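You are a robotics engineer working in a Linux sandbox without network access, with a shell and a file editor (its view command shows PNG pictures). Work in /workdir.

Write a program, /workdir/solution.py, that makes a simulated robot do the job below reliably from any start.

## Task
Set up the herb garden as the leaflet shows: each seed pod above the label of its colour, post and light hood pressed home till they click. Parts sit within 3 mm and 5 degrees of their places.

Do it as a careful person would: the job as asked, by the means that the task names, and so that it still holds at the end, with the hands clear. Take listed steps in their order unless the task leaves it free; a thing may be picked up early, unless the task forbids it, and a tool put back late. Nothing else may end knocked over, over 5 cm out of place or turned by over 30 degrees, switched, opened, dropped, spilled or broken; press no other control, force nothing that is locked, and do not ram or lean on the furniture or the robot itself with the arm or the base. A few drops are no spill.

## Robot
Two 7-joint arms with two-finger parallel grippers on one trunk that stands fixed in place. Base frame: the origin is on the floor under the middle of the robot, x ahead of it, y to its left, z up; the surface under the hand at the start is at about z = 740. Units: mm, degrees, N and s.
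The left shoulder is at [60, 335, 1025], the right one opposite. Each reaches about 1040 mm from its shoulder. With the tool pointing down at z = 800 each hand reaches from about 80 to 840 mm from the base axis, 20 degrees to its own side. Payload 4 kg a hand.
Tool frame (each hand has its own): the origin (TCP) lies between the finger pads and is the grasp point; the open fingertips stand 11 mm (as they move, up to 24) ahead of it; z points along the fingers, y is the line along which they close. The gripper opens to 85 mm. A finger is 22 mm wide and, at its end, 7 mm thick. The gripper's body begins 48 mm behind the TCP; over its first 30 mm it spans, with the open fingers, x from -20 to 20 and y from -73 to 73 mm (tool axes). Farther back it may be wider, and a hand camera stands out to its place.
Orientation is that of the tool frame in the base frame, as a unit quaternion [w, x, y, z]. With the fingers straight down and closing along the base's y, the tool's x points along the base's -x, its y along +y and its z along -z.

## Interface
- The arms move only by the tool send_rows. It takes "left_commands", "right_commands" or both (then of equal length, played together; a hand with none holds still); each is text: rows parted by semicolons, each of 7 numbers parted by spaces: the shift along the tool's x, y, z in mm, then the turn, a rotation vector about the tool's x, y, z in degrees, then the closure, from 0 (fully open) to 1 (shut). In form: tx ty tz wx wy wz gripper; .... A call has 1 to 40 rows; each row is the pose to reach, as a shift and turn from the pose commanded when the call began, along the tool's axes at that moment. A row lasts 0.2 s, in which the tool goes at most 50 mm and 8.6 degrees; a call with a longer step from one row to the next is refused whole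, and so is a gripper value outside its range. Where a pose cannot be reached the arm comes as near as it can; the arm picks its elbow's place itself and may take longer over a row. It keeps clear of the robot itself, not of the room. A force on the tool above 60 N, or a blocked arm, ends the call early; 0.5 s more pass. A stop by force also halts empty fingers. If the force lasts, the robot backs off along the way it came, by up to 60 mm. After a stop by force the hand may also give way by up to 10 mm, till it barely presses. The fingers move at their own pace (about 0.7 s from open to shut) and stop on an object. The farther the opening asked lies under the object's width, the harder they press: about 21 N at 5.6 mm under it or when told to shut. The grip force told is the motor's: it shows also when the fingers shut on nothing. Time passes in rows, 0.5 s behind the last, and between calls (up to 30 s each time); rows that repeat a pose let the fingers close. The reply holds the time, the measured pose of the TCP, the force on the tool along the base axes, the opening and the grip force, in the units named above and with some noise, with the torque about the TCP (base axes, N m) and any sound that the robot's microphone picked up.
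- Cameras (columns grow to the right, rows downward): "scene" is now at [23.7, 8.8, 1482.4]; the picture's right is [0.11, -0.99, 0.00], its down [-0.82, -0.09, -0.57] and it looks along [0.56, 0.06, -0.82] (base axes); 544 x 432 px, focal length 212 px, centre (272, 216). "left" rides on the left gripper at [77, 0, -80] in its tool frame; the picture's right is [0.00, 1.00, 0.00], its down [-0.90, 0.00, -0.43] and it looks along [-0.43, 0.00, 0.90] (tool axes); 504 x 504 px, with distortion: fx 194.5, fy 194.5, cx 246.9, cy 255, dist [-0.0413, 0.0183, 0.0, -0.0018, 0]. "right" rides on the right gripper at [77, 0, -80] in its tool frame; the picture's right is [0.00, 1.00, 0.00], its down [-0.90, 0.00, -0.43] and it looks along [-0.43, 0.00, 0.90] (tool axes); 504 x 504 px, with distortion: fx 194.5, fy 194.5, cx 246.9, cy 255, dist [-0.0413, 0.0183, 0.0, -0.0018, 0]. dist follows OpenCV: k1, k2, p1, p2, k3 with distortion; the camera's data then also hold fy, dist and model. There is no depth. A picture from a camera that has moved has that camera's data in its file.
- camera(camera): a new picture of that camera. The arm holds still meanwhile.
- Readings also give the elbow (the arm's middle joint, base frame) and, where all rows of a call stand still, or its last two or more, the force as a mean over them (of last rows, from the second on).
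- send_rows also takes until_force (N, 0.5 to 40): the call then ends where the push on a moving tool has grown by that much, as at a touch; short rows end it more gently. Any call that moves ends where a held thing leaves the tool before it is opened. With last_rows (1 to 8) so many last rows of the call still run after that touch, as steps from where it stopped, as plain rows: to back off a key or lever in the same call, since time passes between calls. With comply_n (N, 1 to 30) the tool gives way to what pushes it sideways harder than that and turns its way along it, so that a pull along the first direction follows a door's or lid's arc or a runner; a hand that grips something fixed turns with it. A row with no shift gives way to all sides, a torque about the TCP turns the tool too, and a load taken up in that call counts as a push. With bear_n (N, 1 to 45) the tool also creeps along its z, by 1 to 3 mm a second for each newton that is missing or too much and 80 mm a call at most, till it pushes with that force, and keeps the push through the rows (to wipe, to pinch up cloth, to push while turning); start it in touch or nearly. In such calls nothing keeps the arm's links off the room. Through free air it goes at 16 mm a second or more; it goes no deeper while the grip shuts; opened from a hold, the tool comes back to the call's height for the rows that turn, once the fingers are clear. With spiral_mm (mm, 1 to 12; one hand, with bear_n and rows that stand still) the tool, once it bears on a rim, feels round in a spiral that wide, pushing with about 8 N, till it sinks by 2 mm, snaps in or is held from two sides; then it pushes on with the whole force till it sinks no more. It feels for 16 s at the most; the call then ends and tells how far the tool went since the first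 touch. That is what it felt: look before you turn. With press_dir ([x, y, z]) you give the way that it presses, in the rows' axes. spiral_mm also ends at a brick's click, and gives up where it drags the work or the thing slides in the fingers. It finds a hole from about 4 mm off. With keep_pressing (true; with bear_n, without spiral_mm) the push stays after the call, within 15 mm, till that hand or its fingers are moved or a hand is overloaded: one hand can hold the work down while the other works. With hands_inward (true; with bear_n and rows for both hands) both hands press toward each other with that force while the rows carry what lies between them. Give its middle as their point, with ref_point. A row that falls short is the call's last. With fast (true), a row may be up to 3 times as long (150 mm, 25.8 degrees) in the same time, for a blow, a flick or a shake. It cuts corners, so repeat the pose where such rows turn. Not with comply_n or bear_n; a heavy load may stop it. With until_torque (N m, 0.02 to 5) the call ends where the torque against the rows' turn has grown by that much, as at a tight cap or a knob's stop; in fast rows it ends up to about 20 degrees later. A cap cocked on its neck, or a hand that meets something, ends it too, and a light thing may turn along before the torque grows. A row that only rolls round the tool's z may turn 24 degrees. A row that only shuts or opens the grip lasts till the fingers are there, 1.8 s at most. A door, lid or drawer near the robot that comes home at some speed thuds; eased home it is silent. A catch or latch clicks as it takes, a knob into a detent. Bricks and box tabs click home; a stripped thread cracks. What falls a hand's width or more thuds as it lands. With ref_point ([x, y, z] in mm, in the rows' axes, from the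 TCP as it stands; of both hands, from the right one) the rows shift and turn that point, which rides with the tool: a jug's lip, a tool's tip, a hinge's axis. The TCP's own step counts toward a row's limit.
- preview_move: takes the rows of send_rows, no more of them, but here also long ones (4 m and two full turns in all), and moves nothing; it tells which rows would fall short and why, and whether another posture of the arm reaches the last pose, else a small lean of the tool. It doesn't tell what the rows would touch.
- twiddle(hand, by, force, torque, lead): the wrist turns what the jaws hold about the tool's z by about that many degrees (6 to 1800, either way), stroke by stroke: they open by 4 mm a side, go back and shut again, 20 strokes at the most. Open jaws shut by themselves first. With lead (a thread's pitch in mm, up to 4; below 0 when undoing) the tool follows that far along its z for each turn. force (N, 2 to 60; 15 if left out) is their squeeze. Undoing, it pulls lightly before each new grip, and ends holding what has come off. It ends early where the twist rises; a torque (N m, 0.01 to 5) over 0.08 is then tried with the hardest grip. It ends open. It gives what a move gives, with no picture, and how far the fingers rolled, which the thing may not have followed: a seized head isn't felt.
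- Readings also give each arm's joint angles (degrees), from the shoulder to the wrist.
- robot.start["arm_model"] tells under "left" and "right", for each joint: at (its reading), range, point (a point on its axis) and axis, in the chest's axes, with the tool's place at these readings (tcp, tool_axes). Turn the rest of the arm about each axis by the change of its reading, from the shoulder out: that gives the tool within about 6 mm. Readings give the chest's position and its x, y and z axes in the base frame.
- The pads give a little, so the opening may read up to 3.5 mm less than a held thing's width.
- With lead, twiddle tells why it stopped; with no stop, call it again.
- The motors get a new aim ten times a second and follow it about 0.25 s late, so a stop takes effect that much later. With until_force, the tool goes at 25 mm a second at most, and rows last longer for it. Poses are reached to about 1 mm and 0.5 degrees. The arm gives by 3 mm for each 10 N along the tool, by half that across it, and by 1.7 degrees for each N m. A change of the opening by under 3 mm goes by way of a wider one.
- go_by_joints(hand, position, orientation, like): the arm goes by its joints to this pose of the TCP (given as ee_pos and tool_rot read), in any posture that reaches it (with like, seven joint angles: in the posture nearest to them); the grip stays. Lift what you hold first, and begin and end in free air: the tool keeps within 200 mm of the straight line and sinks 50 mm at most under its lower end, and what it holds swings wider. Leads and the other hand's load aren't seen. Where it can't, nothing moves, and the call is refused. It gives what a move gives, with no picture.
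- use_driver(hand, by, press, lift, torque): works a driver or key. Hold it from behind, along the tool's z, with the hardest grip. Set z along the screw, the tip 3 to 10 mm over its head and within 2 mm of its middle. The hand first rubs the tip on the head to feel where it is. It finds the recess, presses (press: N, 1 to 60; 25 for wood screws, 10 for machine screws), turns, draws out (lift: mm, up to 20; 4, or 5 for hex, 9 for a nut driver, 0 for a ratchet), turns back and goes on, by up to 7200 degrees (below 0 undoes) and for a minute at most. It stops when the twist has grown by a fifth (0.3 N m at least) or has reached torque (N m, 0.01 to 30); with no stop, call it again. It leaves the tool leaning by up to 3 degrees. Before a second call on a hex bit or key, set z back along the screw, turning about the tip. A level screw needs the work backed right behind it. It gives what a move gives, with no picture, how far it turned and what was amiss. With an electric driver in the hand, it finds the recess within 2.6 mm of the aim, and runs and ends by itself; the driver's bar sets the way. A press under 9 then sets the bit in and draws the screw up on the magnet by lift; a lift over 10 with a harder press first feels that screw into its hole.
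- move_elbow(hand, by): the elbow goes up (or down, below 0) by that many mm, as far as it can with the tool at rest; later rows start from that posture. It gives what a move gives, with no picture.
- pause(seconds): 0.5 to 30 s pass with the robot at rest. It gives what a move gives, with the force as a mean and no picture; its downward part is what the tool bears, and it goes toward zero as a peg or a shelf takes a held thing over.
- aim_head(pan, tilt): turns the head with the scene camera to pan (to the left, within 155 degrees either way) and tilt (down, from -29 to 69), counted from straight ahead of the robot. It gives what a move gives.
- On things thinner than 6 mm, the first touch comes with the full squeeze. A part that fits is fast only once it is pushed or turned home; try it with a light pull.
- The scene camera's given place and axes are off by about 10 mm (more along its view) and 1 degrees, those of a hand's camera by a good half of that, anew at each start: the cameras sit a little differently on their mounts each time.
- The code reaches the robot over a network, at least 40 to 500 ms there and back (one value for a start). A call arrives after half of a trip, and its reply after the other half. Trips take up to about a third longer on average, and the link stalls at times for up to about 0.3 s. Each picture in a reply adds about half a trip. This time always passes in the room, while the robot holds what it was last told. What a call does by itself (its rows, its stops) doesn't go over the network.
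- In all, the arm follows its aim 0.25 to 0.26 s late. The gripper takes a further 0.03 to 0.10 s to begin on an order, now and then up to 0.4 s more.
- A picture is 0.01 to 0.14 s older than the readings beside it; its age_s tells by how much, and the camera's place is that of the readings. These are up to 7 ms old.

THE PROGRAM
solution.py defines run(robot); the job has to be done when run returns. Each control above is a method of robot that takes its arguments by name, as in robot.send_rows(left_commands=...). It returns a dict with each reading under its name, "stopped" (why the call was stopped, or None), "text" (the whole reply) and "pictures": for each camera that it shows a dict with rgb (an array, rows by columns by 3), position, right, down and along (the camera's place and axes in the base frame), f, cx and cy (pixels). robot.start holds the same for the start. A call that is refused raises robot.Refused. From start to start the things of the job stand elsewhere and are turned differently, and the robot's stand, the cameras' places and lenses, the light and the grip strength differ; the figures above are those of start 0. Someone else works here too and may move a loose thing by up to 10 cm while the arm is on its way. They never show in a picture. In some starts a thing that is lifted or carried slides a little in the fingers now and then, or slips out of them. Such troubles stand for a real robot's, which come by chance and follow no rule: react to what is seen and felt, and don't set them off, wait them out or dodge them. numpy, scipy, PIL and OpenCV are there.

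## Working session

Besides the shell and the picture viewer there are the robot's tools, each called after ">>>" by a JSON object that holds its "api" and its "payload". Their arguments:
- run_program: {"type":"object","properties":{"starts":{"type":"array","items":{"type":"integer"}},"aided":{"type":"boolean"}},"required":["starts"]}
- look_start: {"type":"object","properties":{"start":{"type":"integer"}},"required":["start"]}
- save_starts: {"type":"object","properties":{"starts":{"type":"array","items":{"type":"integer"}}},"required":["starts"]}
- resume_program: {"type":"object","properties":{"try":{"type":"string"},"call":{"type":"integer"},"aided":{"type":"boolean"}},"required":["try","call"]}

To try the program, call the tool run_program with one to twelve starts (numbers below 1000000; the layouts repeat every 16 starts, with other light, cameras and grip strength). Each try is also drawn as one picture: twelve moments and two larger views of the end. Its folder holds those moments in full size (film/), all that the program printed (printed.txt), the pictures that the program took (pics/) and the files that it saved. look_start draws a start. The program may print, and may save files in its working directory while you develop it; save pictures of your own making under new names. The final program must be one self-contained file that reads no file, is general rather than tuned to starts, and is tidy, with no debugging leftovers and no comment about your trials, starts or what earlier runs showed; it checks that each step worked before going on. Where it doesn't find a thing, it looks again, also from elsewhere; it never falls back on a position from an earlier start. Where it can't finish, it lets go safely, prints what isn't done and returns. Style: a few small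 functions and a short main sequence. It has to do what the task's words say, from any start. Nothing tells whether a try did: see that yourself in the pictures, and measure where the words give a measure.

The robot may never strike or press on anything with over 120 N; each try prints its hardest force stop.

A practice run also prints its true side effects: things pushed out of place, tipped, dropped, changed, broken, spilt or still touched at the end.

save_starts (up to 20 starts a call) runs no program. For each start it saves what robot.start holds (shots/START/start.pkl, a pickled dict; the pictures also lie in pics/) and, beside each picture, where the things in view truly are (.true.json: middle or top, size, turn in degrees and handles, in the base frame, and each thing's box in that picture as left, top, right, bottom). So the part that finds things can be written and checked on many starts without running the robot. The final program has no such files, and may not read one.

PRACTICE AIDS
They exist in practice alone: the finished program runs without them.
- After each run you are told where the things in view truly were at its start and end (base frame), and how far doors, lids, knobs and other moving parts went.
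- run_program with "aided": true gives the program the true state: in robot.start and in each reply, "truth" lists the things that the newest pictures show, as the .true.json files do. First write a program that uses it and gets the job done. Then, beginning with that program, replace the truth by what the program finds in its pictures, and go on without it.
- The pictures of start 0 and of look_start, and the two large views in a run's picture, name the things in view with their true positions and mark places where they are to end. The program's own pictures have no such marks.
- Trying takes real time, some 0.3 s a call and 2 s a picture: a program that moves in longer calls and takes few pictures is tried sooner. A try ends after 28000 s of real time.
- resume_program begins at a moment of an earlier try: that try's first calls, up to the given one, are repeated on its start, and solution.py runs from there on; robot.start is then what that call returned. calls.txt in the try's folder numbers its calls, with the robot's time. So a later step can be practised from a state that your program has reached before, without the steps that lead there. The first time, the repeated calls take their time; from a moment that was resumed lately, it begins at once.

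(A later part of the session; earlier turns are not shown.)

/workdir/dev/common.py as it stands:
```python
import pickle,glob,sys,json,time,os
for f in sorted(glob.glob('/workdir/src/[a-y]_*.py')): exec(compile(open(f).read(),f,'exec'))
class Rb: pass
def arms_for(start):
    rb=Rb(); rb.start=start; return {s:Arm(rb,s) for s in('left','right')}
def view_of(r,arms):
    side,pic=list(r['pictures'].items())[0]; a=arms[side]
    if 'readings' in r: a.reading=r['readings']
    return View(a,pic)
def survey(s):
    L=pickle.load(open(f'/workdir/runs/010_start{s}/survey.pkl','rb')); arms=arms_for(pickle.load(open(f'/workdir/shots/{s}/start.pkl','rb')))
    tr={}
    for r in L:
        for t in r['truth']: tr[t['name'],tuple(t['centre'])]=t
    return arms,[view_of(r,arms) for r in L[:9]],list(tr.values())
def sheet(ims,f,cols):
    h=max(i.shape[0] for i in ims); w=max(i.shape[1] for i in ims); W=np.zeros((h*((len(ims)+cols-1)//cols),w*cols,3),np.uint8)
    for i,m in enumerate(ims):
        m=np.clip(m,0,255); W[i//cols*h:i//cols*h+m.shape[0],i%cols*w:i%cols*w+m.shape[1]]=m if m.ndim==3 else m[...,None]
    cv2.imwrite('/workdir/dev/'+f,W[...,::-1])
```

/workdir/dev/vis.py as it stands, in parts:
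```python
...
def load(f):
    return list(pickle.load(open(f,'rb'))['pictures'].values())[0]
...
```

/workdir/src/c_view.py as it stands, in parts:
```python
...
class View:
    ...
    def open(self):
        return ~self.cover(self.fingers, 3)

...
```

```bash
cd /workdir; for d in runs/011*; do echo == $d; grep -v -E "^  (plan|shut|hover|above|in |after)" $d/log.txt | cut -c1-330 | grep -B1 -E "^  |^\[|NONE"; done
```

```text
== runs/011_start17
deck [773.  50.] call 15
   hover in hand [ 0.5 -0.  -0. ] (0, -1.0) -1 w 21.6
   above in hand [-0.2 -0.1  0.3] (0, -1.0) -1 w 21.6
pot [487. 258.] call 37
   hover in hand [-0.4 -0.2 -0.5] (0, 59.0) 59 w 42.4
   above in hand [ 0.1 -0.6 -1.6] (0, 59.0) 59 w 42.4
pot [640. 274.] call 63
   hover in hand [ 0.5  0.6 -0.3] (0, 59.0) 59 w 42.4
   above in hand [ 0.6  1.  -0.3] (1, 59.0) 59 w 42.4
pot [660. 378.] call 90
   hover in hand [-0.9  0.2 -0.9] (0, -61.0) -61 w 39.6
   above in hand [-0.9  0.2 -0.9] (0, -61.0) -61 w 39.6
pot [837. 417.] call 115
   hover in hand [ 0.3 -0.6  0. ] (1, 179.0) 179 w 39.6
   above in hand [-0.3  0.2 -0.8] (1, 179.0) 179 w 39.6
green [952. 389.] call 141
   hover in hand [-1.  -0.7 -0.2] (0, 107.0) 104 w 26.0
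   above in hand [ 0.4 -0.9 -0.1] (0, 107.0) 104 w 26.0
blue [589. 156.] call 169
   hover in hand [-0.2  0.6  0.8] (0, -3.0) -1 w 26.3
   above in hand [-0.3  0.4  1. ] (0, -3.0) -1 w 26.3
red [742. 326.] call 193
   hover in hand [ 0.   0.5 -0.5] (1, 149.0) 149 w 26.5
   above in hand [-0.4  0.5 -1. ] (1, 149.0) 149 w 26.5
yellow [661. 132.] call 221
   hover in hand [ 0.2 -0.6 -0.9] (1, -17.0) -16 w 26.5
   above in hand [ 0.5 -0.9 -0.8] (1, -16.0) -16 w 26.5
dome [ 399. -220.] call 243
   hover in hand [ 0.4  0.2 -0.4] (1, -46.0) -46 w 41.9
   above in hand [-0.5  0.5 -0.9] (0, -46.0) -46 w 41.9
dome [515. -77.] call 272
   hover in hand [-0.2 -0.4 -0.9] (0, -76.0) -76 w 41.5
   above in hand [ 0.4 -1.2 -0.8] (0, -76.0) -76 w 41.5
dome [ 567. -238.] call 300
  TROUBLE it slipped out of the fingers call 313
[{'name': 'sprouting dome', 'centre': [616.0, -79.0, 758.0], 'size': [42.0, 42.0, 37.0], 'yaw': 171.0, 'tilt': 0, 'foot_top_z': [740.0, 777.0]}, {'name': 'sprouting dome', 'centre': [355.0, 25.0, 836.0], 'size': [42.0, 42.0, 37.0], 'yaw': -46.0, 'tilt': 0, 'foot_top_z': [818.0, 855.0]}, {'name': 'sprouting dome', 'centre': [419.
[{'name': 'sprouting dome', 'centre': [572.0, -136.0, 758.0], 'size': [42.0, 42.0, 37.0], 'yaw': -140.0, 'tilt': 0, 'foot_top_z': [740.0, 777.0]}, {'name': 'sprouting dome', 'centre': [419.0, 23.0, 836.0], 'size': [42.0, 42.0, 37.0], 'yaw': -76.0, 'tilt': 0, 'foot_top_z': [818.0, 855.0]}, {'name': 'sprouting dome', 'centre': [35
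dome [ 572. -136.] call 331
   hover in hand [ 0.2 -0.4 -0.8] (0, -151.0) -151 w 42.8
   above in hand [-0.4 -0.4 -0.9] (0, -151.0) -151 w 42.8
dome [616. -79.] call 360
   hover in hand [ 0.7  1.  -0.2] (0, 119.0) 119 w 41.7
   above in hand [ 0.3  1.2 -0.9] (0, 119.0) 119 w 41.7
post [ 688. -159.] call 389
  OFF {'name': 'herb garden tank', 'centre': [464.0, 47.0, 775.0], 'size': [300.0, 136.0, 70.0], 'yaw': 2.0, 'tilt': 0, 'foot_top_z': [740.0, 810.0]} [466.  22. 740.]
   hover in hand [ 3.  -0.5  0.2] (1, -1.0) -1 w 18.0
   above in hand [-1.8 -1.2 -0.5] (2, 2.0) 2 w 18.0
hood [659. 460.] call 419
   hover in hand [ 0.3 -0.4 -0.5] (0, 2.0) 2 w 44.2
   above in hand [-0.2  0.4 -0.5] (0, 2.0) 2 w 44.2
== runs/011_start19
deck [661.  -3.] call 15
   hover in hand [0.5 0.2 0.2] (0, 6.0) 6 w 22.1
   above in hand [ 0.3 -0.2 -0.3] (0, 6.0) 6 w 22.1
pot [367. 352.] call 44
  TROUBLE the arm found no way there call 50
[{'name': 'net pot', 'centre': [584.0, 363.0, 759.0], 'size': [40.0, 40.0, 39.0], 'yaw': 156.0, 'tilt': 0, 'foot_top_z': [740.0, 779.0]}, {'name': 'net pot', 'centre': [367.0, 352.0, 759.0], 'size': [40.0, 40.0, 39.0], 'yaw': 152.0, 'tilt': 0, 'foot_top_z': [740.0, 779.0]}, {'name': 'net pot', 'centre': [429.0, 280.0, 759.0], 's
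[{'name': 'net pot', 'centre': [733.0, 226.0, 759.0], 'size': [40.0, 40.0, 39.0], 'yaw': 159.0, 'tilt': 0, 'foot_top_z': [740.0, 779.0]}, {'name': 'net pot', 'centre': [429.0, 280.0, 759.0], 'size': [40.0, 40.0, 39.0], 'yaw': 59.0, 'tilt': 0, 'foot_top_z': [740.0, 779.0]}, {'name': 'net pot', 'centre': [367.0, 352.0, 759.0], 'si
pot [367. 352.] call 68
  TROUBLE the arm found no way there call 74
[{'name': 'net pot', 'centre': [733.0, 226.0, 759.0], 'size': [40.0, 40.0, 39.0], 'yaw': 159.0, 'tilt': 0, 'foot_top_z': [740.0, 779.0]}, {'name': 'net pot', 'centre': [429.0, 280.0, 759.0], 'size': [40.0, 40.0, 39.0], 'yaw': 59.0, 'tilt': 0, 'foot_top_z': [740.0, 779.0]}, {'name': 'net pot', 'centre': [367.0, 352.0, 759.0], 'si
pot [367. 352.] call 91
  MOVED/touch at around True {'name': 'net pot', 'centre': [460.0, 365.0, 759.0], 'size': [40.0, 40.0, 39.0], 'yaw': 154.0, 'tilt': 0, 'foot_top_z': [740.0, 779.0]} None
  OFF {'name': 'net pot', 'centre': [460.0, 365.0, 759.0], 'size': [40.0, 40.0, 39.0], 'yaw': 154.0, 'tilt': 0, 'foot_top_z': [740.0, 779.0]} [429. 280. 740.]
  MOVED at look 93.90420650854784
   hover in hand [ 0.6  0.  -1.2] (0, 119.0) 141 w 41.1
   above in hand [ 0.2 -0.5 -0.8] (0, 119.0) 141 w 41.1
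pot [429. 280.] call 129
   hover in hand [ 0.2 -0.3 -0.9] (0, 6.0) 6 w 42.4
   above in hand [-0.1 -0.4 -0.2] (0, 6.0) 6 w 42.4
pot [584. 363.] call 154
   hover in hand [ 0.1 -0.4 -0.4] (0, 156.0) 156 w 39.6
   above in hand [-0.1 -0.3 -0.8] (0, 156.0) 156 w 39.6
green [744. 303.] call 179
   hover in hand [ 0.7 -0.3 -0.3] (1, 35.0) 36 w 26.2
   above in hand [-0.5 -0.1 -0.5] (1, 35.0) 36 w 26.2
  OFF {'name': 'green seed pod', 'centre': [307.0, 115.0, 767.0], 'size': [27.0, 27.0, 47.0], 'yaw': 35.0, 'tilt': 0, 'foot_top_z': [744.0, 791.0]} [744. 303. 740.]
blue [822. 355.] call 204
   hover in hand [ 1.3  0.4 -0.3] (0, -24.0) -24 w 26.3
   above in hand [1.  0.4 0.8] (0, -24.0) -24 w 26.3
red [734. 413.] call 234
   hover in hand [ 0.6 -0.5 -1.2] (0, -113.0) -114 w 26.4
   above in hand [ 0.3 -1.6 -1. ] (0, -114.0) -114 w 26.4
yellow [556. 426.] call 260
   hover in hand [ 0.6  0.1 -1. ] (0, 111.0) 111 w 26.5
   above in hand [ 0.2 -0.  -0. ] (0, 111.0) 111 w 26.5
dome [ 500. -211.] call 283
   hover in hand [-0.   0.2  0. ] (0, -69.0) -69 w 41.7
   above in hand [ 0.3  0.5 -0.2] (0, -68.0) -69 w 41.7
dome [533.   0.] call 310
   hover in hand [ 0.3  0.3 -1. ] (0, 156.0) 156 w 43.2
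   above in hand [ 0.3  0.1 -0.6] (0, 156.0) 156 w 43.2
dome [ 571. -201.] call 337
   hover in hand [-0.2 -0.6 -0.5] (0, 171.0) 171 w 41.8
   above in hand [ 0.2 -0.2 -0.5] (0, 171.0) 171 w 41.8
dome [ 774. -214.] call 363
   hover in hand [ 0.5 -0.2 -0.8] (0, -24.0) -24 w 41.5
   above in hand [ 0.9 -0.4 -0.6] (0, -24.0) -24 w 41.5
post [ 693. -215.] call 393
  OFF {'name': 'herb garden tank', 'centre': [403.0, 147.0, 775.0], 'size': [300.0, 136.0, 70.0], 'yaw': 6.0, 'tilt': 0, 'foot_top_z': [740.0, 810.0]} [418. 127. 740.]
   hover in hand [3.2 0.1 4. ] (2, 6.0) 6 w 18.2
   above in hand [-0.8 -0.2 -0.4] (2, 6.0) 6 w 18.2
hood [783. 520.] call 419
   hover in hand [0.3 0.6 0. ] (0, 7.0) 6 w 44.0
   above in hand [-0.3  0.8 -0. ] (0, 7.0) 6 w 44.0
== runs/011_start23
deck [710. -41.] call 15
   hover in hand [0.9 0.3 0.7] (0, 89.0) 90 w 21.5
   above in hand [0.3 0.2 0.5] (0, 89.0) 90 w 21.5
pot [388.  27.] call 41
   hover in hand [ 0.3  0.  -0.7] (0, 90.0) 90 w 42.0
   above in hand [ 0.1  0.2 -0.8] (0, 90.0) 90 w 42.0
pot [413. 227.] call 65
   hover in hand [ 1.   0.5 -0.3] (0, -179.0) -180 w 42.3
   above in hand [ 0.2  0.6 -0.2] (0, -180.0) 180 w 42.3
pot [449. 132.] call 91
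  MOVED/touch at around True {'name': 'net pot', 'centre': [528.0, 189.0, 759.0], 'size': [40.0, 40.0, 39.0], 'yaw': 167.0, 'tilt': 0, 'foot_top_z': [740.0, 779.0]} None
  OFF {'name': 'net pot', 'centre': [528.0, 189.0, 759.0], 'size': [40.0, 40.0, 39.0], 'yaw': 167.0, 'tilt': 0, 'foot_top_z': [740.0, 779.0]} [449. 132. 740.]
  MOVED at look 97.41663102366043
   hover in hand [ 0.4 -0.2 -2.5] (0, 106.0) 105 w 39.5
   above in hand [-0.7  0.3 -0.7] (0, 106.0) 105 w 39.5
pot [742. 223.] call 134
   hover in hand [ 1.1  0.1 -1.3] (0, 180.0) -180 w 42.5
   above in hand [-0.6 -0.5  0.9] (0, 179.0) 180 w 42.5
green [667. 169.] call 159
   hover in hand [ 0.1 -1.2 -0.3] (0, -76.0) -75 w 26.4
   above in hand [-0.7 -0.7 -1. ] (0, -76.0) -75 w 26.4
blue [665. 281.] call 181
   hover in hand [ 0.1  0.1 -1. ] (0, 45.0) 45 w 26.5
   above in hand [ 0.6 -0.1 -1.1] (1, 45.0) 45 w 26.5
red [759. 295.] call 205
   hover in hand [ 0.4  0.4 -0.2] (1, 164.0) 165 w 26.5
   above in hand [-0.4  0.5 -1. ] (1, 164.0) 165 w 26.5
yellow [565. 282.] call 228
   hover in hand [ 0.7 -0.3 -0.1] (1, -102.0) -90 w 26.0
   above in hand [ 0.2 -0.4 -0.4] (1, -102.0) -90 w 26.0
dome [416. -43.] call 253
   hover in hand [ 0.1  0.3 -0.2] (0, -165.0) -165 w 41.5
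   above in hand [ 0.3  0.5 -0.7] (0, -165.0) -165 w 41.5
dome [ 421. -308.] call 279
   hover in hand [-0.3  0.4 -1.7] (0, 74.0) 75 w 41.8
   above in hand [-0.1 -0.3  1.3] (0, 75.0) 75 w 41.8
dome [ 440. -178.] call 303
   hover in hand [ 0.2 -0.4 -1.5] (0, -169.0) -165 w 42.8
   above in hand [ 0.4 -0.   0.2] (0, -169.0) -165 w 42.8
dome [ 650. -341.] call 331
   hover in hand [-0.4  0.4 -0.2] (0, -90.0) -90 w 41.6
   above in hand [-0.7  0.7 -0.4] (0, -90.0) -90 w 41.6
post [ 779. -305.] call 360
   hover in hand [-0.9  0.   0.5] (0, -90.0) -90 w 26.5
   above in hand [ 0.  -0.2  0.4] (0, -90.0) -90 w 26.5
hood [633. 369.] call 387
   hover in hand [0.1 0.1 0.2] (0, -90.0) -90 w 44.0
   above in hand [ 0.4 -0.1  0.2] (0, -90.0) -90 w 44.0
== runs/011_start24
deck [768. -25.] call 15
   hover in hand [0.9 0.6 0.6] (0, 172.0) 172 w 22.0
   above in hand [ 0.1  0.4 -0.1] (0, 172.0) 172 w 22.0
pot [531. 259.] call 39
   hover in hand [ 1.2 -0.4 -1.2] (0, 157.0) 157 w 39.6
   above in hand [-0.2 -0.   0.5] (0, 157.0) 157 w 39.6
pot [579. 194.] call 69
   hover in hand [-0.  -0.1 -0.5] (0, 142.0) 142 w 42.4
   above in hand [-0.4  0.2 -0.4] (0, 142.0) 142 w 42.4
pot [660. 193.] call 93
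   hover in hand [ 0.8 -0.1 -1.4] (0, 172.0) 172 w 42.4
   above in hand [-0.5 -0.3  0.9] (0, 172.0) 172 w 42.4
pot [662. 325.] call 118
   hover in hand [ 0.3  0.4 -0.3] (0, 52.0) 52 w 39.6
   above in hand [-0.2  0.8 -0.4] (0, 52.0) 52 w 39.6
green [725. 306.] call 140
   hover in hand [-0.2 -0.2 -0.4] (0, -8.0) -8 w 26.6
   above in hand [-0.6  0.3 -0.1] (1, -8.0) -8 w 26.6
blue [796. 164.] call 161
   hover in hand [ 0.1  0.3 -1. ] (1, -113.0) -113 w 26.3
   above in hand [-0.1  0.  -1.2] (0, -112.0) -113 w 26.3
red [781. 311.] call 189
   hover in hand [-0.3  0.2 -0.7] (1, -68.0) -68 w 26.2
   above in hand [-0.3  0.  -1. ] (1, -68.0) -68 w 26.2
yellow [424. 258.] call 217
   hover in hand [-0.1 -0.5 -1.3] (0, 97.0) 97 w 26.5
   above in hand [-0.2 -0.2 -1. ] (1, 97.0) 97 w 26.5
dome [ 508. -138.] call 241
   hover in hand [-0.2  0.3 -0. ] (0, -158.0) -158 w 42.9
   above in hand [ 0.   0.8 -0.3] (0, -158.0) -158 w 42.9
dome [ 549. -364.] call 261
   hover in hand [ 0.1 -0.1 -0.7] (0, 142.0) 142 w 42.9
   above in hand [-0.3 -0.   0.1] (0, 142.0) 142 w 42.9
dome [ 591. -180.] call 285
   hover in hand [-0.7  0.  -0.6] (0, 37.0) 37 w 41.4
   above in hand [-0.1  0.8  0.1] (0, 37.0) 37 w 41.4
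dome [ 810. -274.] call 308
   hover in hand [ 0.  -0.5 -0.5] (0, 22.0) 22 w 41.9
   above in hand [-0.3 -0.4 -0.5] (0, 22.0) 22 w 41.9
post [ 684. -262.] call 337
   hover in hand [-0.1 -0.5 -0.3] (0, 172.0) 172 w 17.8
   above in hand [-0.3  0.6  0. ] (0, 172.0) 172 w 17.8
hood [692. 506.] call 361
   hover in hand [ 0.  -0.2  0.1] (0, 172.0) 172 w 44.0
   above in hand [-0.5  0.8 -0.3] (0, 172.0) 172 w 44.0
```

```bash
cd /workdir
for d in runs/011*; do echo == $d; grep -E "^  (plan|in |after)|^[a-z]" $d/log.txt | awk '/^[a-z]/{printf "\n%s",$1} /plan/{printf " %s h%s t%s ph%s",substr($3,1,1),$5,$7,$10} /^  in /{$1="";$3="";printf "%s",$0} /after/{$1="";printf "%s",$0}' | tr -s ' ' | sed 's/\[\]//'; echo; done; sed -n '308,316p' runs/011_start17/spy.txt | cut -c1-260;  sed -n '44,50p' runs/011_start19/spy.txt | cut -c1-300
```

```text
== runs/011_start17

deck l h-45 t20 ph44 False -0.1 [1.9 0.8 0.2]  [-0.7 -0. 0. ] 0
pot l h-17 t0 ph-46 False 6.3 [-0.8 0.8 1. ]  [-0.7 0. 0. ] 0
pot l h-12 t0 ph-16 False 23.6 [ 1. 0.4 -0.9]  [ 2.3 0.2 17. ] 19
pot l h-35 t0 ph-16 False 23.7 [ 0. 1.2 -0.2]  [ 2.3 1.9 18. ] 19
pot l h2 t20 ph-1 False 8.8 [-0.1 0. 1.2]  [0.3 1. 0. ] 0
green l h3 t40 ph29 False 6.6 [ 0.1 -0.6 0.7]  [-0.7 1. 0. ] 0
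blue l h-20 t0 ph-16 False 1.6 [0.1 0.5 1.5]  [-0.7 -1.8 0. ] 0
red l h-3 t10 ph-16 False 2.6 [-0.3 -0.3 0.7]  [-0.7 -1.2 0. ] 0
yellow l h-26 t5 ph-31 False 2.1 [-0.4 -0.9 0.8]  [ 0.3 -0. 0. ] 0
dome r h19 t0 ph44 False -0.3 [ 0.2 -0.5 1.2]  [1.3 1.1 0. ] 0
dome l h-91 t0 ph-16 False -0.3 [ 0.7 -0.1 0.4]  [0.3 0.2 0. ] 0
dome r h18 t0 ph14
dome r h25 t0 ph14 False -0.3 [ 0.3 -0.3 -0.1]  [0.3 0.8 0. ] 0
dome r h81 t5 ph29 False 0.9 [ 0.1 -0.1 0.9]  [-0.7 0.9 0. ] 0
post r h-82 t0 ph-1 True 0.7 [-3.7 -2.9 18.1] ['heard: snap'] [-0.3 -1. 0. ] 0
hood l h-85 t0 ph-88 True 0.1 [-7.9 2.7 27. ] ['heard: snap'] [ 0.5 -0. 0. ] 0
== runs/011_start19

deck r h8 t10 ph111 False 5.0 [ 0.7 0.1 -0.7]  [ 0. -1.1 0. ] 0
pot r h47 t10 ph66
pot r h47 t10 ph66
pot l h2 t0 ph-9 l h2 t0 ph-9 l h2 t0 ph-9 False 4.8 [0.1 0.8 1.5]  [ 0.7 -1.3 0. ] 0
pot l h44 t0 ph-9 False 5.2 [ 0.5 -0.4 0.4]  [-0.6 0.1 0. ] 0
pot l h-24 t0 ph-24 False 23.7 [ 0.6 1.1 -0.4]  [0.7 0.1 0. ] 0
green l h42 t20 ph36 True -3.1 [-0.9 0.7 -0.6]  [ 0.5 -0.4 -47. ] 0
blue l h-70 t40 ph21 False 6.6 [-1.5 -0.4 1.8]  [ 0.8 -0.3 0. ] 0
red l h1 t10 ph-9 False 3.7 [-0.3 -0.2 0.6]  [ 1.3 -1.1 0. ] 0
yellow l h3 t0 ph-24 False 2.3 [-0.4 0.2 0.1]  [-0.7 -3.8 0. ] 0
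dome r h16 t0 ph51 True -2.7 [ 0.4 -0.2 -0.2]  [ 0.6 0.6 -3. ] 0
dome l h-33 t0 ph-9 False 0.0 [-1.3 0. -0.4]  [ 0.6 -2.3 0. ] 0
dome r h22 t0 ph21 True -0.3 [-0.3 -1.9 3. ]  [-0.5 1. 0. ] 0
dome r h35 t5 ph36 False -0.2 [ 0.5 -0.5 1.3]  [-0.2 0.2 0. ] 0
post r h-97 t0 ph6 True -0.2 [-0.7 -1.3 19.4] ['heard: snap'] [0.3 0.2 0. ] 0
hood l h67 t20 ph96 True 0.3 [-6.1 3.4 31.5] ['heard: snap'] [0.4 0. 0. ] 0
== runs/011_start23

deck r h151 t0 ph-30 False 0.1 [ 0. -0.2 -0.2]  [0. 0. 0.] 0
pot l h-43 t0 ph-30 False 4.6 [0.7 1.1 1.1]  [ 1. -1. 0.] 0
pot l h-20 t0 ph-75 False 4.8 [ 0.9 0.2 -0.5]  [-1. 0. 0.] 0
pot l h-56 t5 ph-75 l h-56 t5 ph-75 l h-11 t5 ph-75 False 9.0 [-0.4 0.4 0.1]  [ 0. -1. 0.] 0
pot l h16 t20 ph-60 False 9.9 [0.9 0.6 0.3]  [-1. 0. 0.] 0
green l h-22 t0 ph-45 False 1.6 [-0.8 -0.4 0.8]  [-1. 1. 0.] 0
blue l h-4 t0 ph-75 False 1.9 [-0.7 -0.1 0.6]  [-1. 1. 0.] 0
red l h-58 t5 ph-75 False 2.1 [-0.4 -0.6 0.3]  [0. 0. 0.] 0
yellow l h18 t10 ph-45 False 3.1 [-1.7 -0.7 0.1]  [0. 2. 0.] 0
dome r h39 t0 ph45 False -0.4 [ 0.3 -0.1 0.3]  [0. 1. 0.] 0
dome r h2 t0 ph75 False 1.8 [ 0.7 -0.7 0.1]  [-2. -1. 0.] 0
dome l h-25 t10 ph-60 False 0.7 [0.3 0.1 0.9]  [1. 0. 0.] 0
dome r h5 t0 ph60 False -0.1 [ 0.2 -0.4 0.4]  [1. 0. 0.] 0
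post r h31 t20 ph18 True 0.1 [-4.8 -0.7 18.4] ['heard: snap'] [0. 1. 0.] 0
hood l h82 t10 ph0 True -0.7 [-2.9 1.9 15.7] ['heard: snap'] [ 0. -1. 0.] 0
== runs/011_start24

deck r h64 t20 ph-38 False 0.1 [-0.5 0.1 0.2]  [-0.5 -0.2 0. ] 0
pot l h-7 t5 ph-23 False 7.4 [-0.2 0.7 1.7]  [ 0.5 -0.7 0. ] 0
pot l h-12 t0 ph-23 False 23.6 [0.9 0.2 0.8]  [0. 0.3 0. ] 0
pot l h-8 t0 ph-23 False 5.9 [-0.5 0.3 -0.2]  [0.9 0.5 0. ] 0
pot l h-7 t0 ph-38 False 4.8 [-1.1 0.7 1.6]  [-0.5 0.4 0. ] 0
green l h3 t5 ph-23 False 2.1 [-0.5 0.4 0.8]  [-0.6 0.2 0. ] 0
blue l h24 t20 ph-8 False 4.0 [-0.4 0. 0.5]  [0. 0.3 0. ] 0
red l h-2 t5 ph-23 False 2.3 [-1. -0.7 -0.3]  [-0.2 1.3 0. ] 0
yellow l h-12 t0 ph-38 False 0.9 [-1. 0. 0.2]  [-0.3 -0.6 0. ] 0
dome r h27 t5 ph37 False 0.3 [ 0.1 -0.3 0.2]  [-0.6 0.2 0. ] 0
dome r h0 t0 ph7 False -0.2 [-0.3 0.4 0.1]  [ 0.1 -0.7 0. ] 0
dome r h18 t0 ph7 False -0.2 [-0.2 0.2 0.4]  [0.9 0.5 0. ] 0
dome r h2 t10 ph22 False -0.2 [-0.1 -0.5 1. ]  [-0.3 -0.6 0. ] 0
post r h115 t0 ph-8 True -0.1 [-4.4 -4.4 22.6] ['heard: snap'] [ 0.1 -0.5 0. ] 0
hood l h-103 t0 ph-98 True 0.1 [-3.5 4.8 19.8] ['heard: snap'] [ 0.3 -0.8 0. ] 0
405 go_by_joints 627.0 right [466.7, 91.4, 1009.6] w 18.0 37.1 F [-0.7, 0.0, -0.6] [46, 40, 0, 54, 0, 85, -47]  
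406 send_rows 628.1 right [468.8, 90.8, 1007.9] w 18.0 37.3 F [-0.3, -0.3, -1.0] [46, 41, 0, 54, 0, 86, -46]  
408 send_rows 629.5 right [460.6, 97.6, 988.0] w 18.0 37.2 F [-0.1, -0.1, -1.3] [46, 41, -1, 58, 1, 82, -45]  
409 send_rows 630.6 right [459.3, 98.3, 987.4] w 18.0 37.0 F [0.5, -0.9, -1.5] [46, 41, -1, 58, 1, 82, -45]  
410 send_rows 631.7 right [459.9, 96.6, 988.4] w 18.0 36.6 F [-0.5, -0.4, -1.1] [47, 41, -1, 57, 1, 82, -45]  
412 send_rows 633.1 right [461.4, 96.2, 988.3] w 18.0 36.8 F [0.7, -0.1, -0.5] [46, 41, -1, 58, 1, 82, -45]  
413 send_rows 634.2 right [460.0, 97.0, 987.3] w 18.0 36.9 F [0.2, -0.4, -0.9] [46, 41, -1, 58, 1, 81, -45]  
414 send_rows 635.3 right [462.0, 95.7, 986.8] w 18.0 36.4 F [-0.2, -0.8, -0.9] [46, 41, -1, 58, 1, 81, -45]  
415 send_rows 640.4 right [462.4, 96.3, 940.1] w 18.0 36.9 F [-3.7, -2.9, 18.1] [46, 42, -1, 64, 1, 74, -45]  ['heard: snap']
61 go_by_joints 112.4 left [519.7, 100.8, 1009.9] w 85.1 0.0 F [-0.8, -0.2, 0.2] [23, 23, -1, 85, -4, 63, 28]  
63 go_by_joints 116.4 left [699.5, 329.4, 1010.1] w 85.1 0.0 F [-0.1, -0.2, -0.3] [2, 30, 0, 78, 3, 47, -8]  
65 go_by_joints 120.9 left [559.4, 399.9, 1010.5] w 85.1 0.0 F [0.2, -0.4, -0.6] [-1, 25, 3, 81, 9, 70, -70]  
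67 go_by_joints 125.7 left [379.7, 249.7, 1010.3] w 85.1 0.1 F [-0.8, -0.2, 0.2] [9, 2, -6, 112, 1, 61, -5]  
69 go_by_joints 128.6 left [329.5, 399.9, 1030.5] w 85.1 0.1 F [-0.3, 0.3, -0.4] [-6, -3, 9, 112, 0, 70, 14]  
70 go_by_joints REFUSED it found no way there; nothing moved
71 go_by_joints 132.0 right [337.2, -47.5, 1020.3] w 85.2 0.1 F [-0.7, -0.3, 0.5] [40, 7, -6, 105, 1, 58, 0]  
```

```bash
cd /workdir; grep -E "^(30[89]|31[0-5]) " runs/011_start17/spy.txt | cut -c1-300; python3 - <<'E'
import pickle,glob
for s in (17,19):
    last=None
    for f in sorted(glob.glob(f'runs/011_start{s}/p*.pkl')):
        r=pickle.load(open(f,'rb'))
        t=[(t['centre'][:2],t['yaw']) for t in r['truth'] if 'tank' in t['name']]
        if t and t!=last: print(f.split('/')[-1],t,end='; '); last=t
    print()
E
grep -E "^(7[3-9]|8[0-9]) " runs/011_start17/spy.txt | cut -c1-200; grep -n "in \|pot" runs/011_start17/log.txt | head -12 | cut -c1-100; sed -n '80,88p' runs/011_start17/calls.txt | cut -c1-200
```

```text
308 send_rows 477.0 right [566.5, -236.6, 816.8] w 60.9 0.0 F [-0.1, 0.7, -0.1] [10, 42, -1, 90, 1, 48, 7]  
309 send_rows 479.6 right [567.0, -238.2, 774.9] w 60.9 0.1 F [-0.4, -0.5, -0.3] [9, 46, -1, 92, 1, 42, 7]  
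311 send_rows 481.7 right [567.1, -238.2, 775.3] w 42.5 36.5 F [0.1, -0.3, -0.1] [10, 46, -1, 92, 1, 42, 7]  
312 send_rows 484.6 right [567.5, -235.6, 1009.3] w 42.5 36.4 F [0.0, -0.2, -0.3] [10, 30, -2, 73, 1, 77, 7]  
313 go_by_joints 487.0 right [523.3, -1.5, 1010.2] w 0.0 29.0 F [-0.4, 2.0, -0.1] [35, 38, 0, 59, 0, 83, -21] stopped (right hand): the held thing left the tool; the commanded pose is now the measured one ['heard: thud']
314 send_rows 488.3 left [330.5, 399.8, 1029.8] w 85.1 0.1 F [0.2, -0.1, -0.3] [-7, -2, 8, 112, 0, 70, 14]  
p000_None_survey.pkl [([466.0, 40.0], -1.0)]; p097_post_hover.pkl [([464.0, 47.0], 2.0)]; p099_post_seated.pkl [([464.0, 46.0], 2.0)]; 
p000_None_survey.pkl [([416.0, 145.0], 6.0)]; p099_post_hover.pkl [([403.0, 147.0], 6.0)]; p101_post_seated.pkl [([404.0, 148.0], 6.0)]; p102_post_after.pkl [([404.0, 147.0], 6.0)]; p108_hood_after.pkl [([404.0, 148.0], 6.0)]; 
73 send_rows 129.7 left [640.7, 273.8, 785.8] w 59.4 0.1 F [1.0, 0.1, -0.9] [6, 52, 0, 74, 0, 54, 7]  
74 send_rows 130.8 left [639.6, 273.2, 785.1] w 59.4 0.2 F [0.4, 0.4, -0.1] [6, 52, 0, 75, 0, 53, 6]  
76 send_rows 132.9 left [639.6, 273.3, 784.8] w 42.4 36.7 F [0.4, -0.3, 0.4] [6, 52, 0, 75, 0, 53, 6]  
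77 send_rows 135.8 left [640.0, 271.1, 1010.1] w 42.4 36.0 F [-0.8, -0.6, 0.3] [6, 40, 0, 56, 0, 85, 6]  
78 go_by_joints 138.3 left [418.3, 22.2, 1010.1] w 42.4 36.4 F [-0.1, -0.2, -0.1] [41, 24, 1, 83, 0, 73, -25]  
79 send_rows 140.2 left [418.3, 19.2, 885.5] w 42.4 37.1 F [-0.3, 0.1, -0.3] [41, 32, 0, 95, 0, 53, -25]  
81 send_rows 141.6 left [418.3, 24.4, 866.4] w 42.4 36.9 F [1.0, -0.4, 0.0] [40, 33, 0, 97, 0, 50, -25]  
82 send_rows 142.7 left [418.2, 22.0, 867.5] w 42.4 36.2 F [0.5, 0.8, -0.8] [40, 33, 0, 97, 0, 50, -25]  
83 send_rows 143.8 left [418.9, 22.1, 866.5] w 42.4 36.5 F [0.0, 0.3, -0.6] [41, 33, 0, 96, 0, 50, -26]  
85 send_rows 145.2 left [418.0, 21.7, 866.8] w 42.4 36.2 F [0.6, -0.8, 0.4] [40, 33, 0, 97, 0, 50, -25]  
86 send_rows 147.2 left [417.6, 22.6, 855.4] w 42.4 36.5 F [1.0, 0.4, -0.9] [40, 34, 0, 97, 0, 48, -25] stopped in row 7 (left hand): the force on the tool changed by as much as was asked; the command
88 send_rows 148.7 left [417.3, 22.2, 855.8] w 53.1 0.1 F [-0.1, -0.4, 0.0] [40, 34, 0, 98, 0, 48, -25]  
89 send_rows 150.4 left [417.4, 21.6, 914.5] w 53.1 0.1 F [-0.4, 0.1, -0.8] [40, 29, 0, 93, 0, 58, -25]  
4:   hover in hand [ 0.5 -0.  -0. ] (0, -1.0) -1 w 21.6
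5:   above in hand [-0.2 -0.1  0.3] (0, -1.0) -1 w 21.6
6:  in False short -0.1 [1.9 0.8 0.2] []
8:pot [487. 258.] call 37
11:   hover in hand [-0.4 -0.2 -0.5] (0, 59.0) 59 w 42.4
12:   above in hand [ 0.1 -0.6 -1.6] (0, 59.0) 59 w 42.4
13:  in False short 6.3 [-0.8  0.8  1. ] []
15:pot [640. 274.] call 63
18:   hover in hand [ 0.5  0.6 -0.3] (0, 59.0) 59 w 42.4
19:   above in hand [ 0.6  1.  -0.3] (1, 59.0) 59 w 42.4
20:  in False short 23.6 [ 1.   0.4 -0.9] []
22:pot [660. 378.] call 90
80 140.4 s camera
81 141.6 s send_rows
82 142.7 s send_rows
83 143.8 s send_rows
84 144.0 s camera
85 145.2 s send_rows
86 147.2 s send_rows
87 147.4 s camera
88 148.7 s send_rows
```

```bash
cd /workdir; python3 - <<'E'
import pickle,glob
for s in (17,19,23,24):
    last=None
    for f in sorted(glob.glob(f'runs/011_start{s}/p*.pkl')):
        r=pickle.load(open(f,'rb'))
        t=[(*map(int,t['centre'][:2]),int(t['yaw'])) for t in r['truth'] if 'deck' in t['name'] and abs(t['centre'][2]-819)<2]
        if t and t!=last: print(f.split('/')[-1][1:-4],t[0],end='; '); last=t
    print('\n')
E
grep -E "^(39[3-9]|40[0-9]) " runs/011_start19/spy.txt | cut -c1-200
```

```text
011_deck_seated (465, 22, -1); 035_pot_seated (466, 22, -1); 047_blue_seated (466, 21, -1); 052_red_above (467, 22, -1); 053_red_seated (466, 22, -1); 097_post_hover (464, 29, 2); 

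012_deck_after (418, 126, 6); 035_pot_seated (419, 127, 6); 041_pot_seated (418, 126, 6); 047_pot_seated (418, 127, 6); 072_yellow_after (418, 126, 6); 099_post_hover (405, 129, 6); 101_post_seated (406, 130, 6); 102_post_after (405, 129, 6); 108_hood_after (406, 129, 6); 

011_deck_seated (548, -50, 90); 017_pot_seated (547, -50, 90); 023_pot_seated (548, -51, 90); 032_pot_seated (547, -50, 90); 038_pot_seated (548, -49, 90); 092_post_seated (549, -49, 90); 

011_deck_seated (515, 36, 172); 023_pot_seated (514, 36, 172); 095_hood_seated (514, 35, 172); 

394 send_rows 654.0 right [527.2, 137.4, 1009.2] w 54.3 0.1 F [0.8, -0.3, 0.5] [46, 50, 0, 37, 1, 89, -10]  
395 go_by_joints 659.9 right [693.0, -215.5, 1010.0] w 54.3 0.0 F [-0.4, -0.5, -0.4] [10, 52, 1, 32, -1, 96, -107]  
396 send_rows 661.3 right [693.1, -215.4, 965.9] w 36.4 0.1 F [0.3, -0.2, -0.3] [10, 51, 1, 41, -1, 88, -107]  
398 send_rows 663.0 right [693.1, -215.1, 958.0] w 36.4 0.1 F [-0.3, -0.4, 0.2] [11, 52, 1, 41, -1, 88, -107]  
399 send_rows 664.2 right [693.2, -215.2, 958.9] w 36.4 0.0 F [0.5, 0.3, -0.4] [10, 51, 1, 42, -1, 86, -107]  
400 send_rows 665.4 right [692.6, -214.2, 957.3] w 36.4 0.0 F [-0.4, 0.2, 0.0] [11, 51, 1, 42, -1, 86, -107]  
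401 send_rows 668.1 right [692.1, -215.1, 916.0] w 36.4 0.0 F [0.1, 0.8, -0.4] [11, 52, 2, 48, -1, 80, -107]  
402 send_rows 669.3 right [693.9, -214.1, 915.6] w 36.4 0.1 F [0.6, -0.1, -0.6] [11, 53, 1, 47, -1, 80, -107]  
403 send_rows 670.5 right [692.7, -215.6, 916.7] w 36.4 0.0 F [0.1, 0.0, -0.2] [11, 52, 1, 48, -1, 80, -106]  
404 send_rows 671.7 right [693.0, -215.5, 915.6] w 36.4 0.1 F [0.6, -0.4, -0.5] [11, 52, 1, 48, -1, 80, -106]  
406 send_rows 673.6 right [693.1, -215.5, 915.7] w 18.2 35.6 F [-0.1, 0.0, -0.8] [11, 52, 1, 48, -1, 80, -106]  
407 send_rows 675.4 right [694.6, -215.7, 1010.3] w 18.2 36.1 F [-0.6, -0.3, -0.8] [11, 52, 2, 31, -2, 97, -106]  
408 go_by_joints 679.2 right [411.7, 194.6, 1009.9] w 18.2 35.7 F [0.5, 0.0, -0.8] [56, 49, 0, 38, 0, 93, -50]  
409 send_rows 680.4 right [410.4, 195.5, 1007.7] w 18.2 36.0 F [-0.3, 0.5, -1.0] [56, 49, 0, 38, 0, 93, -50]  
```

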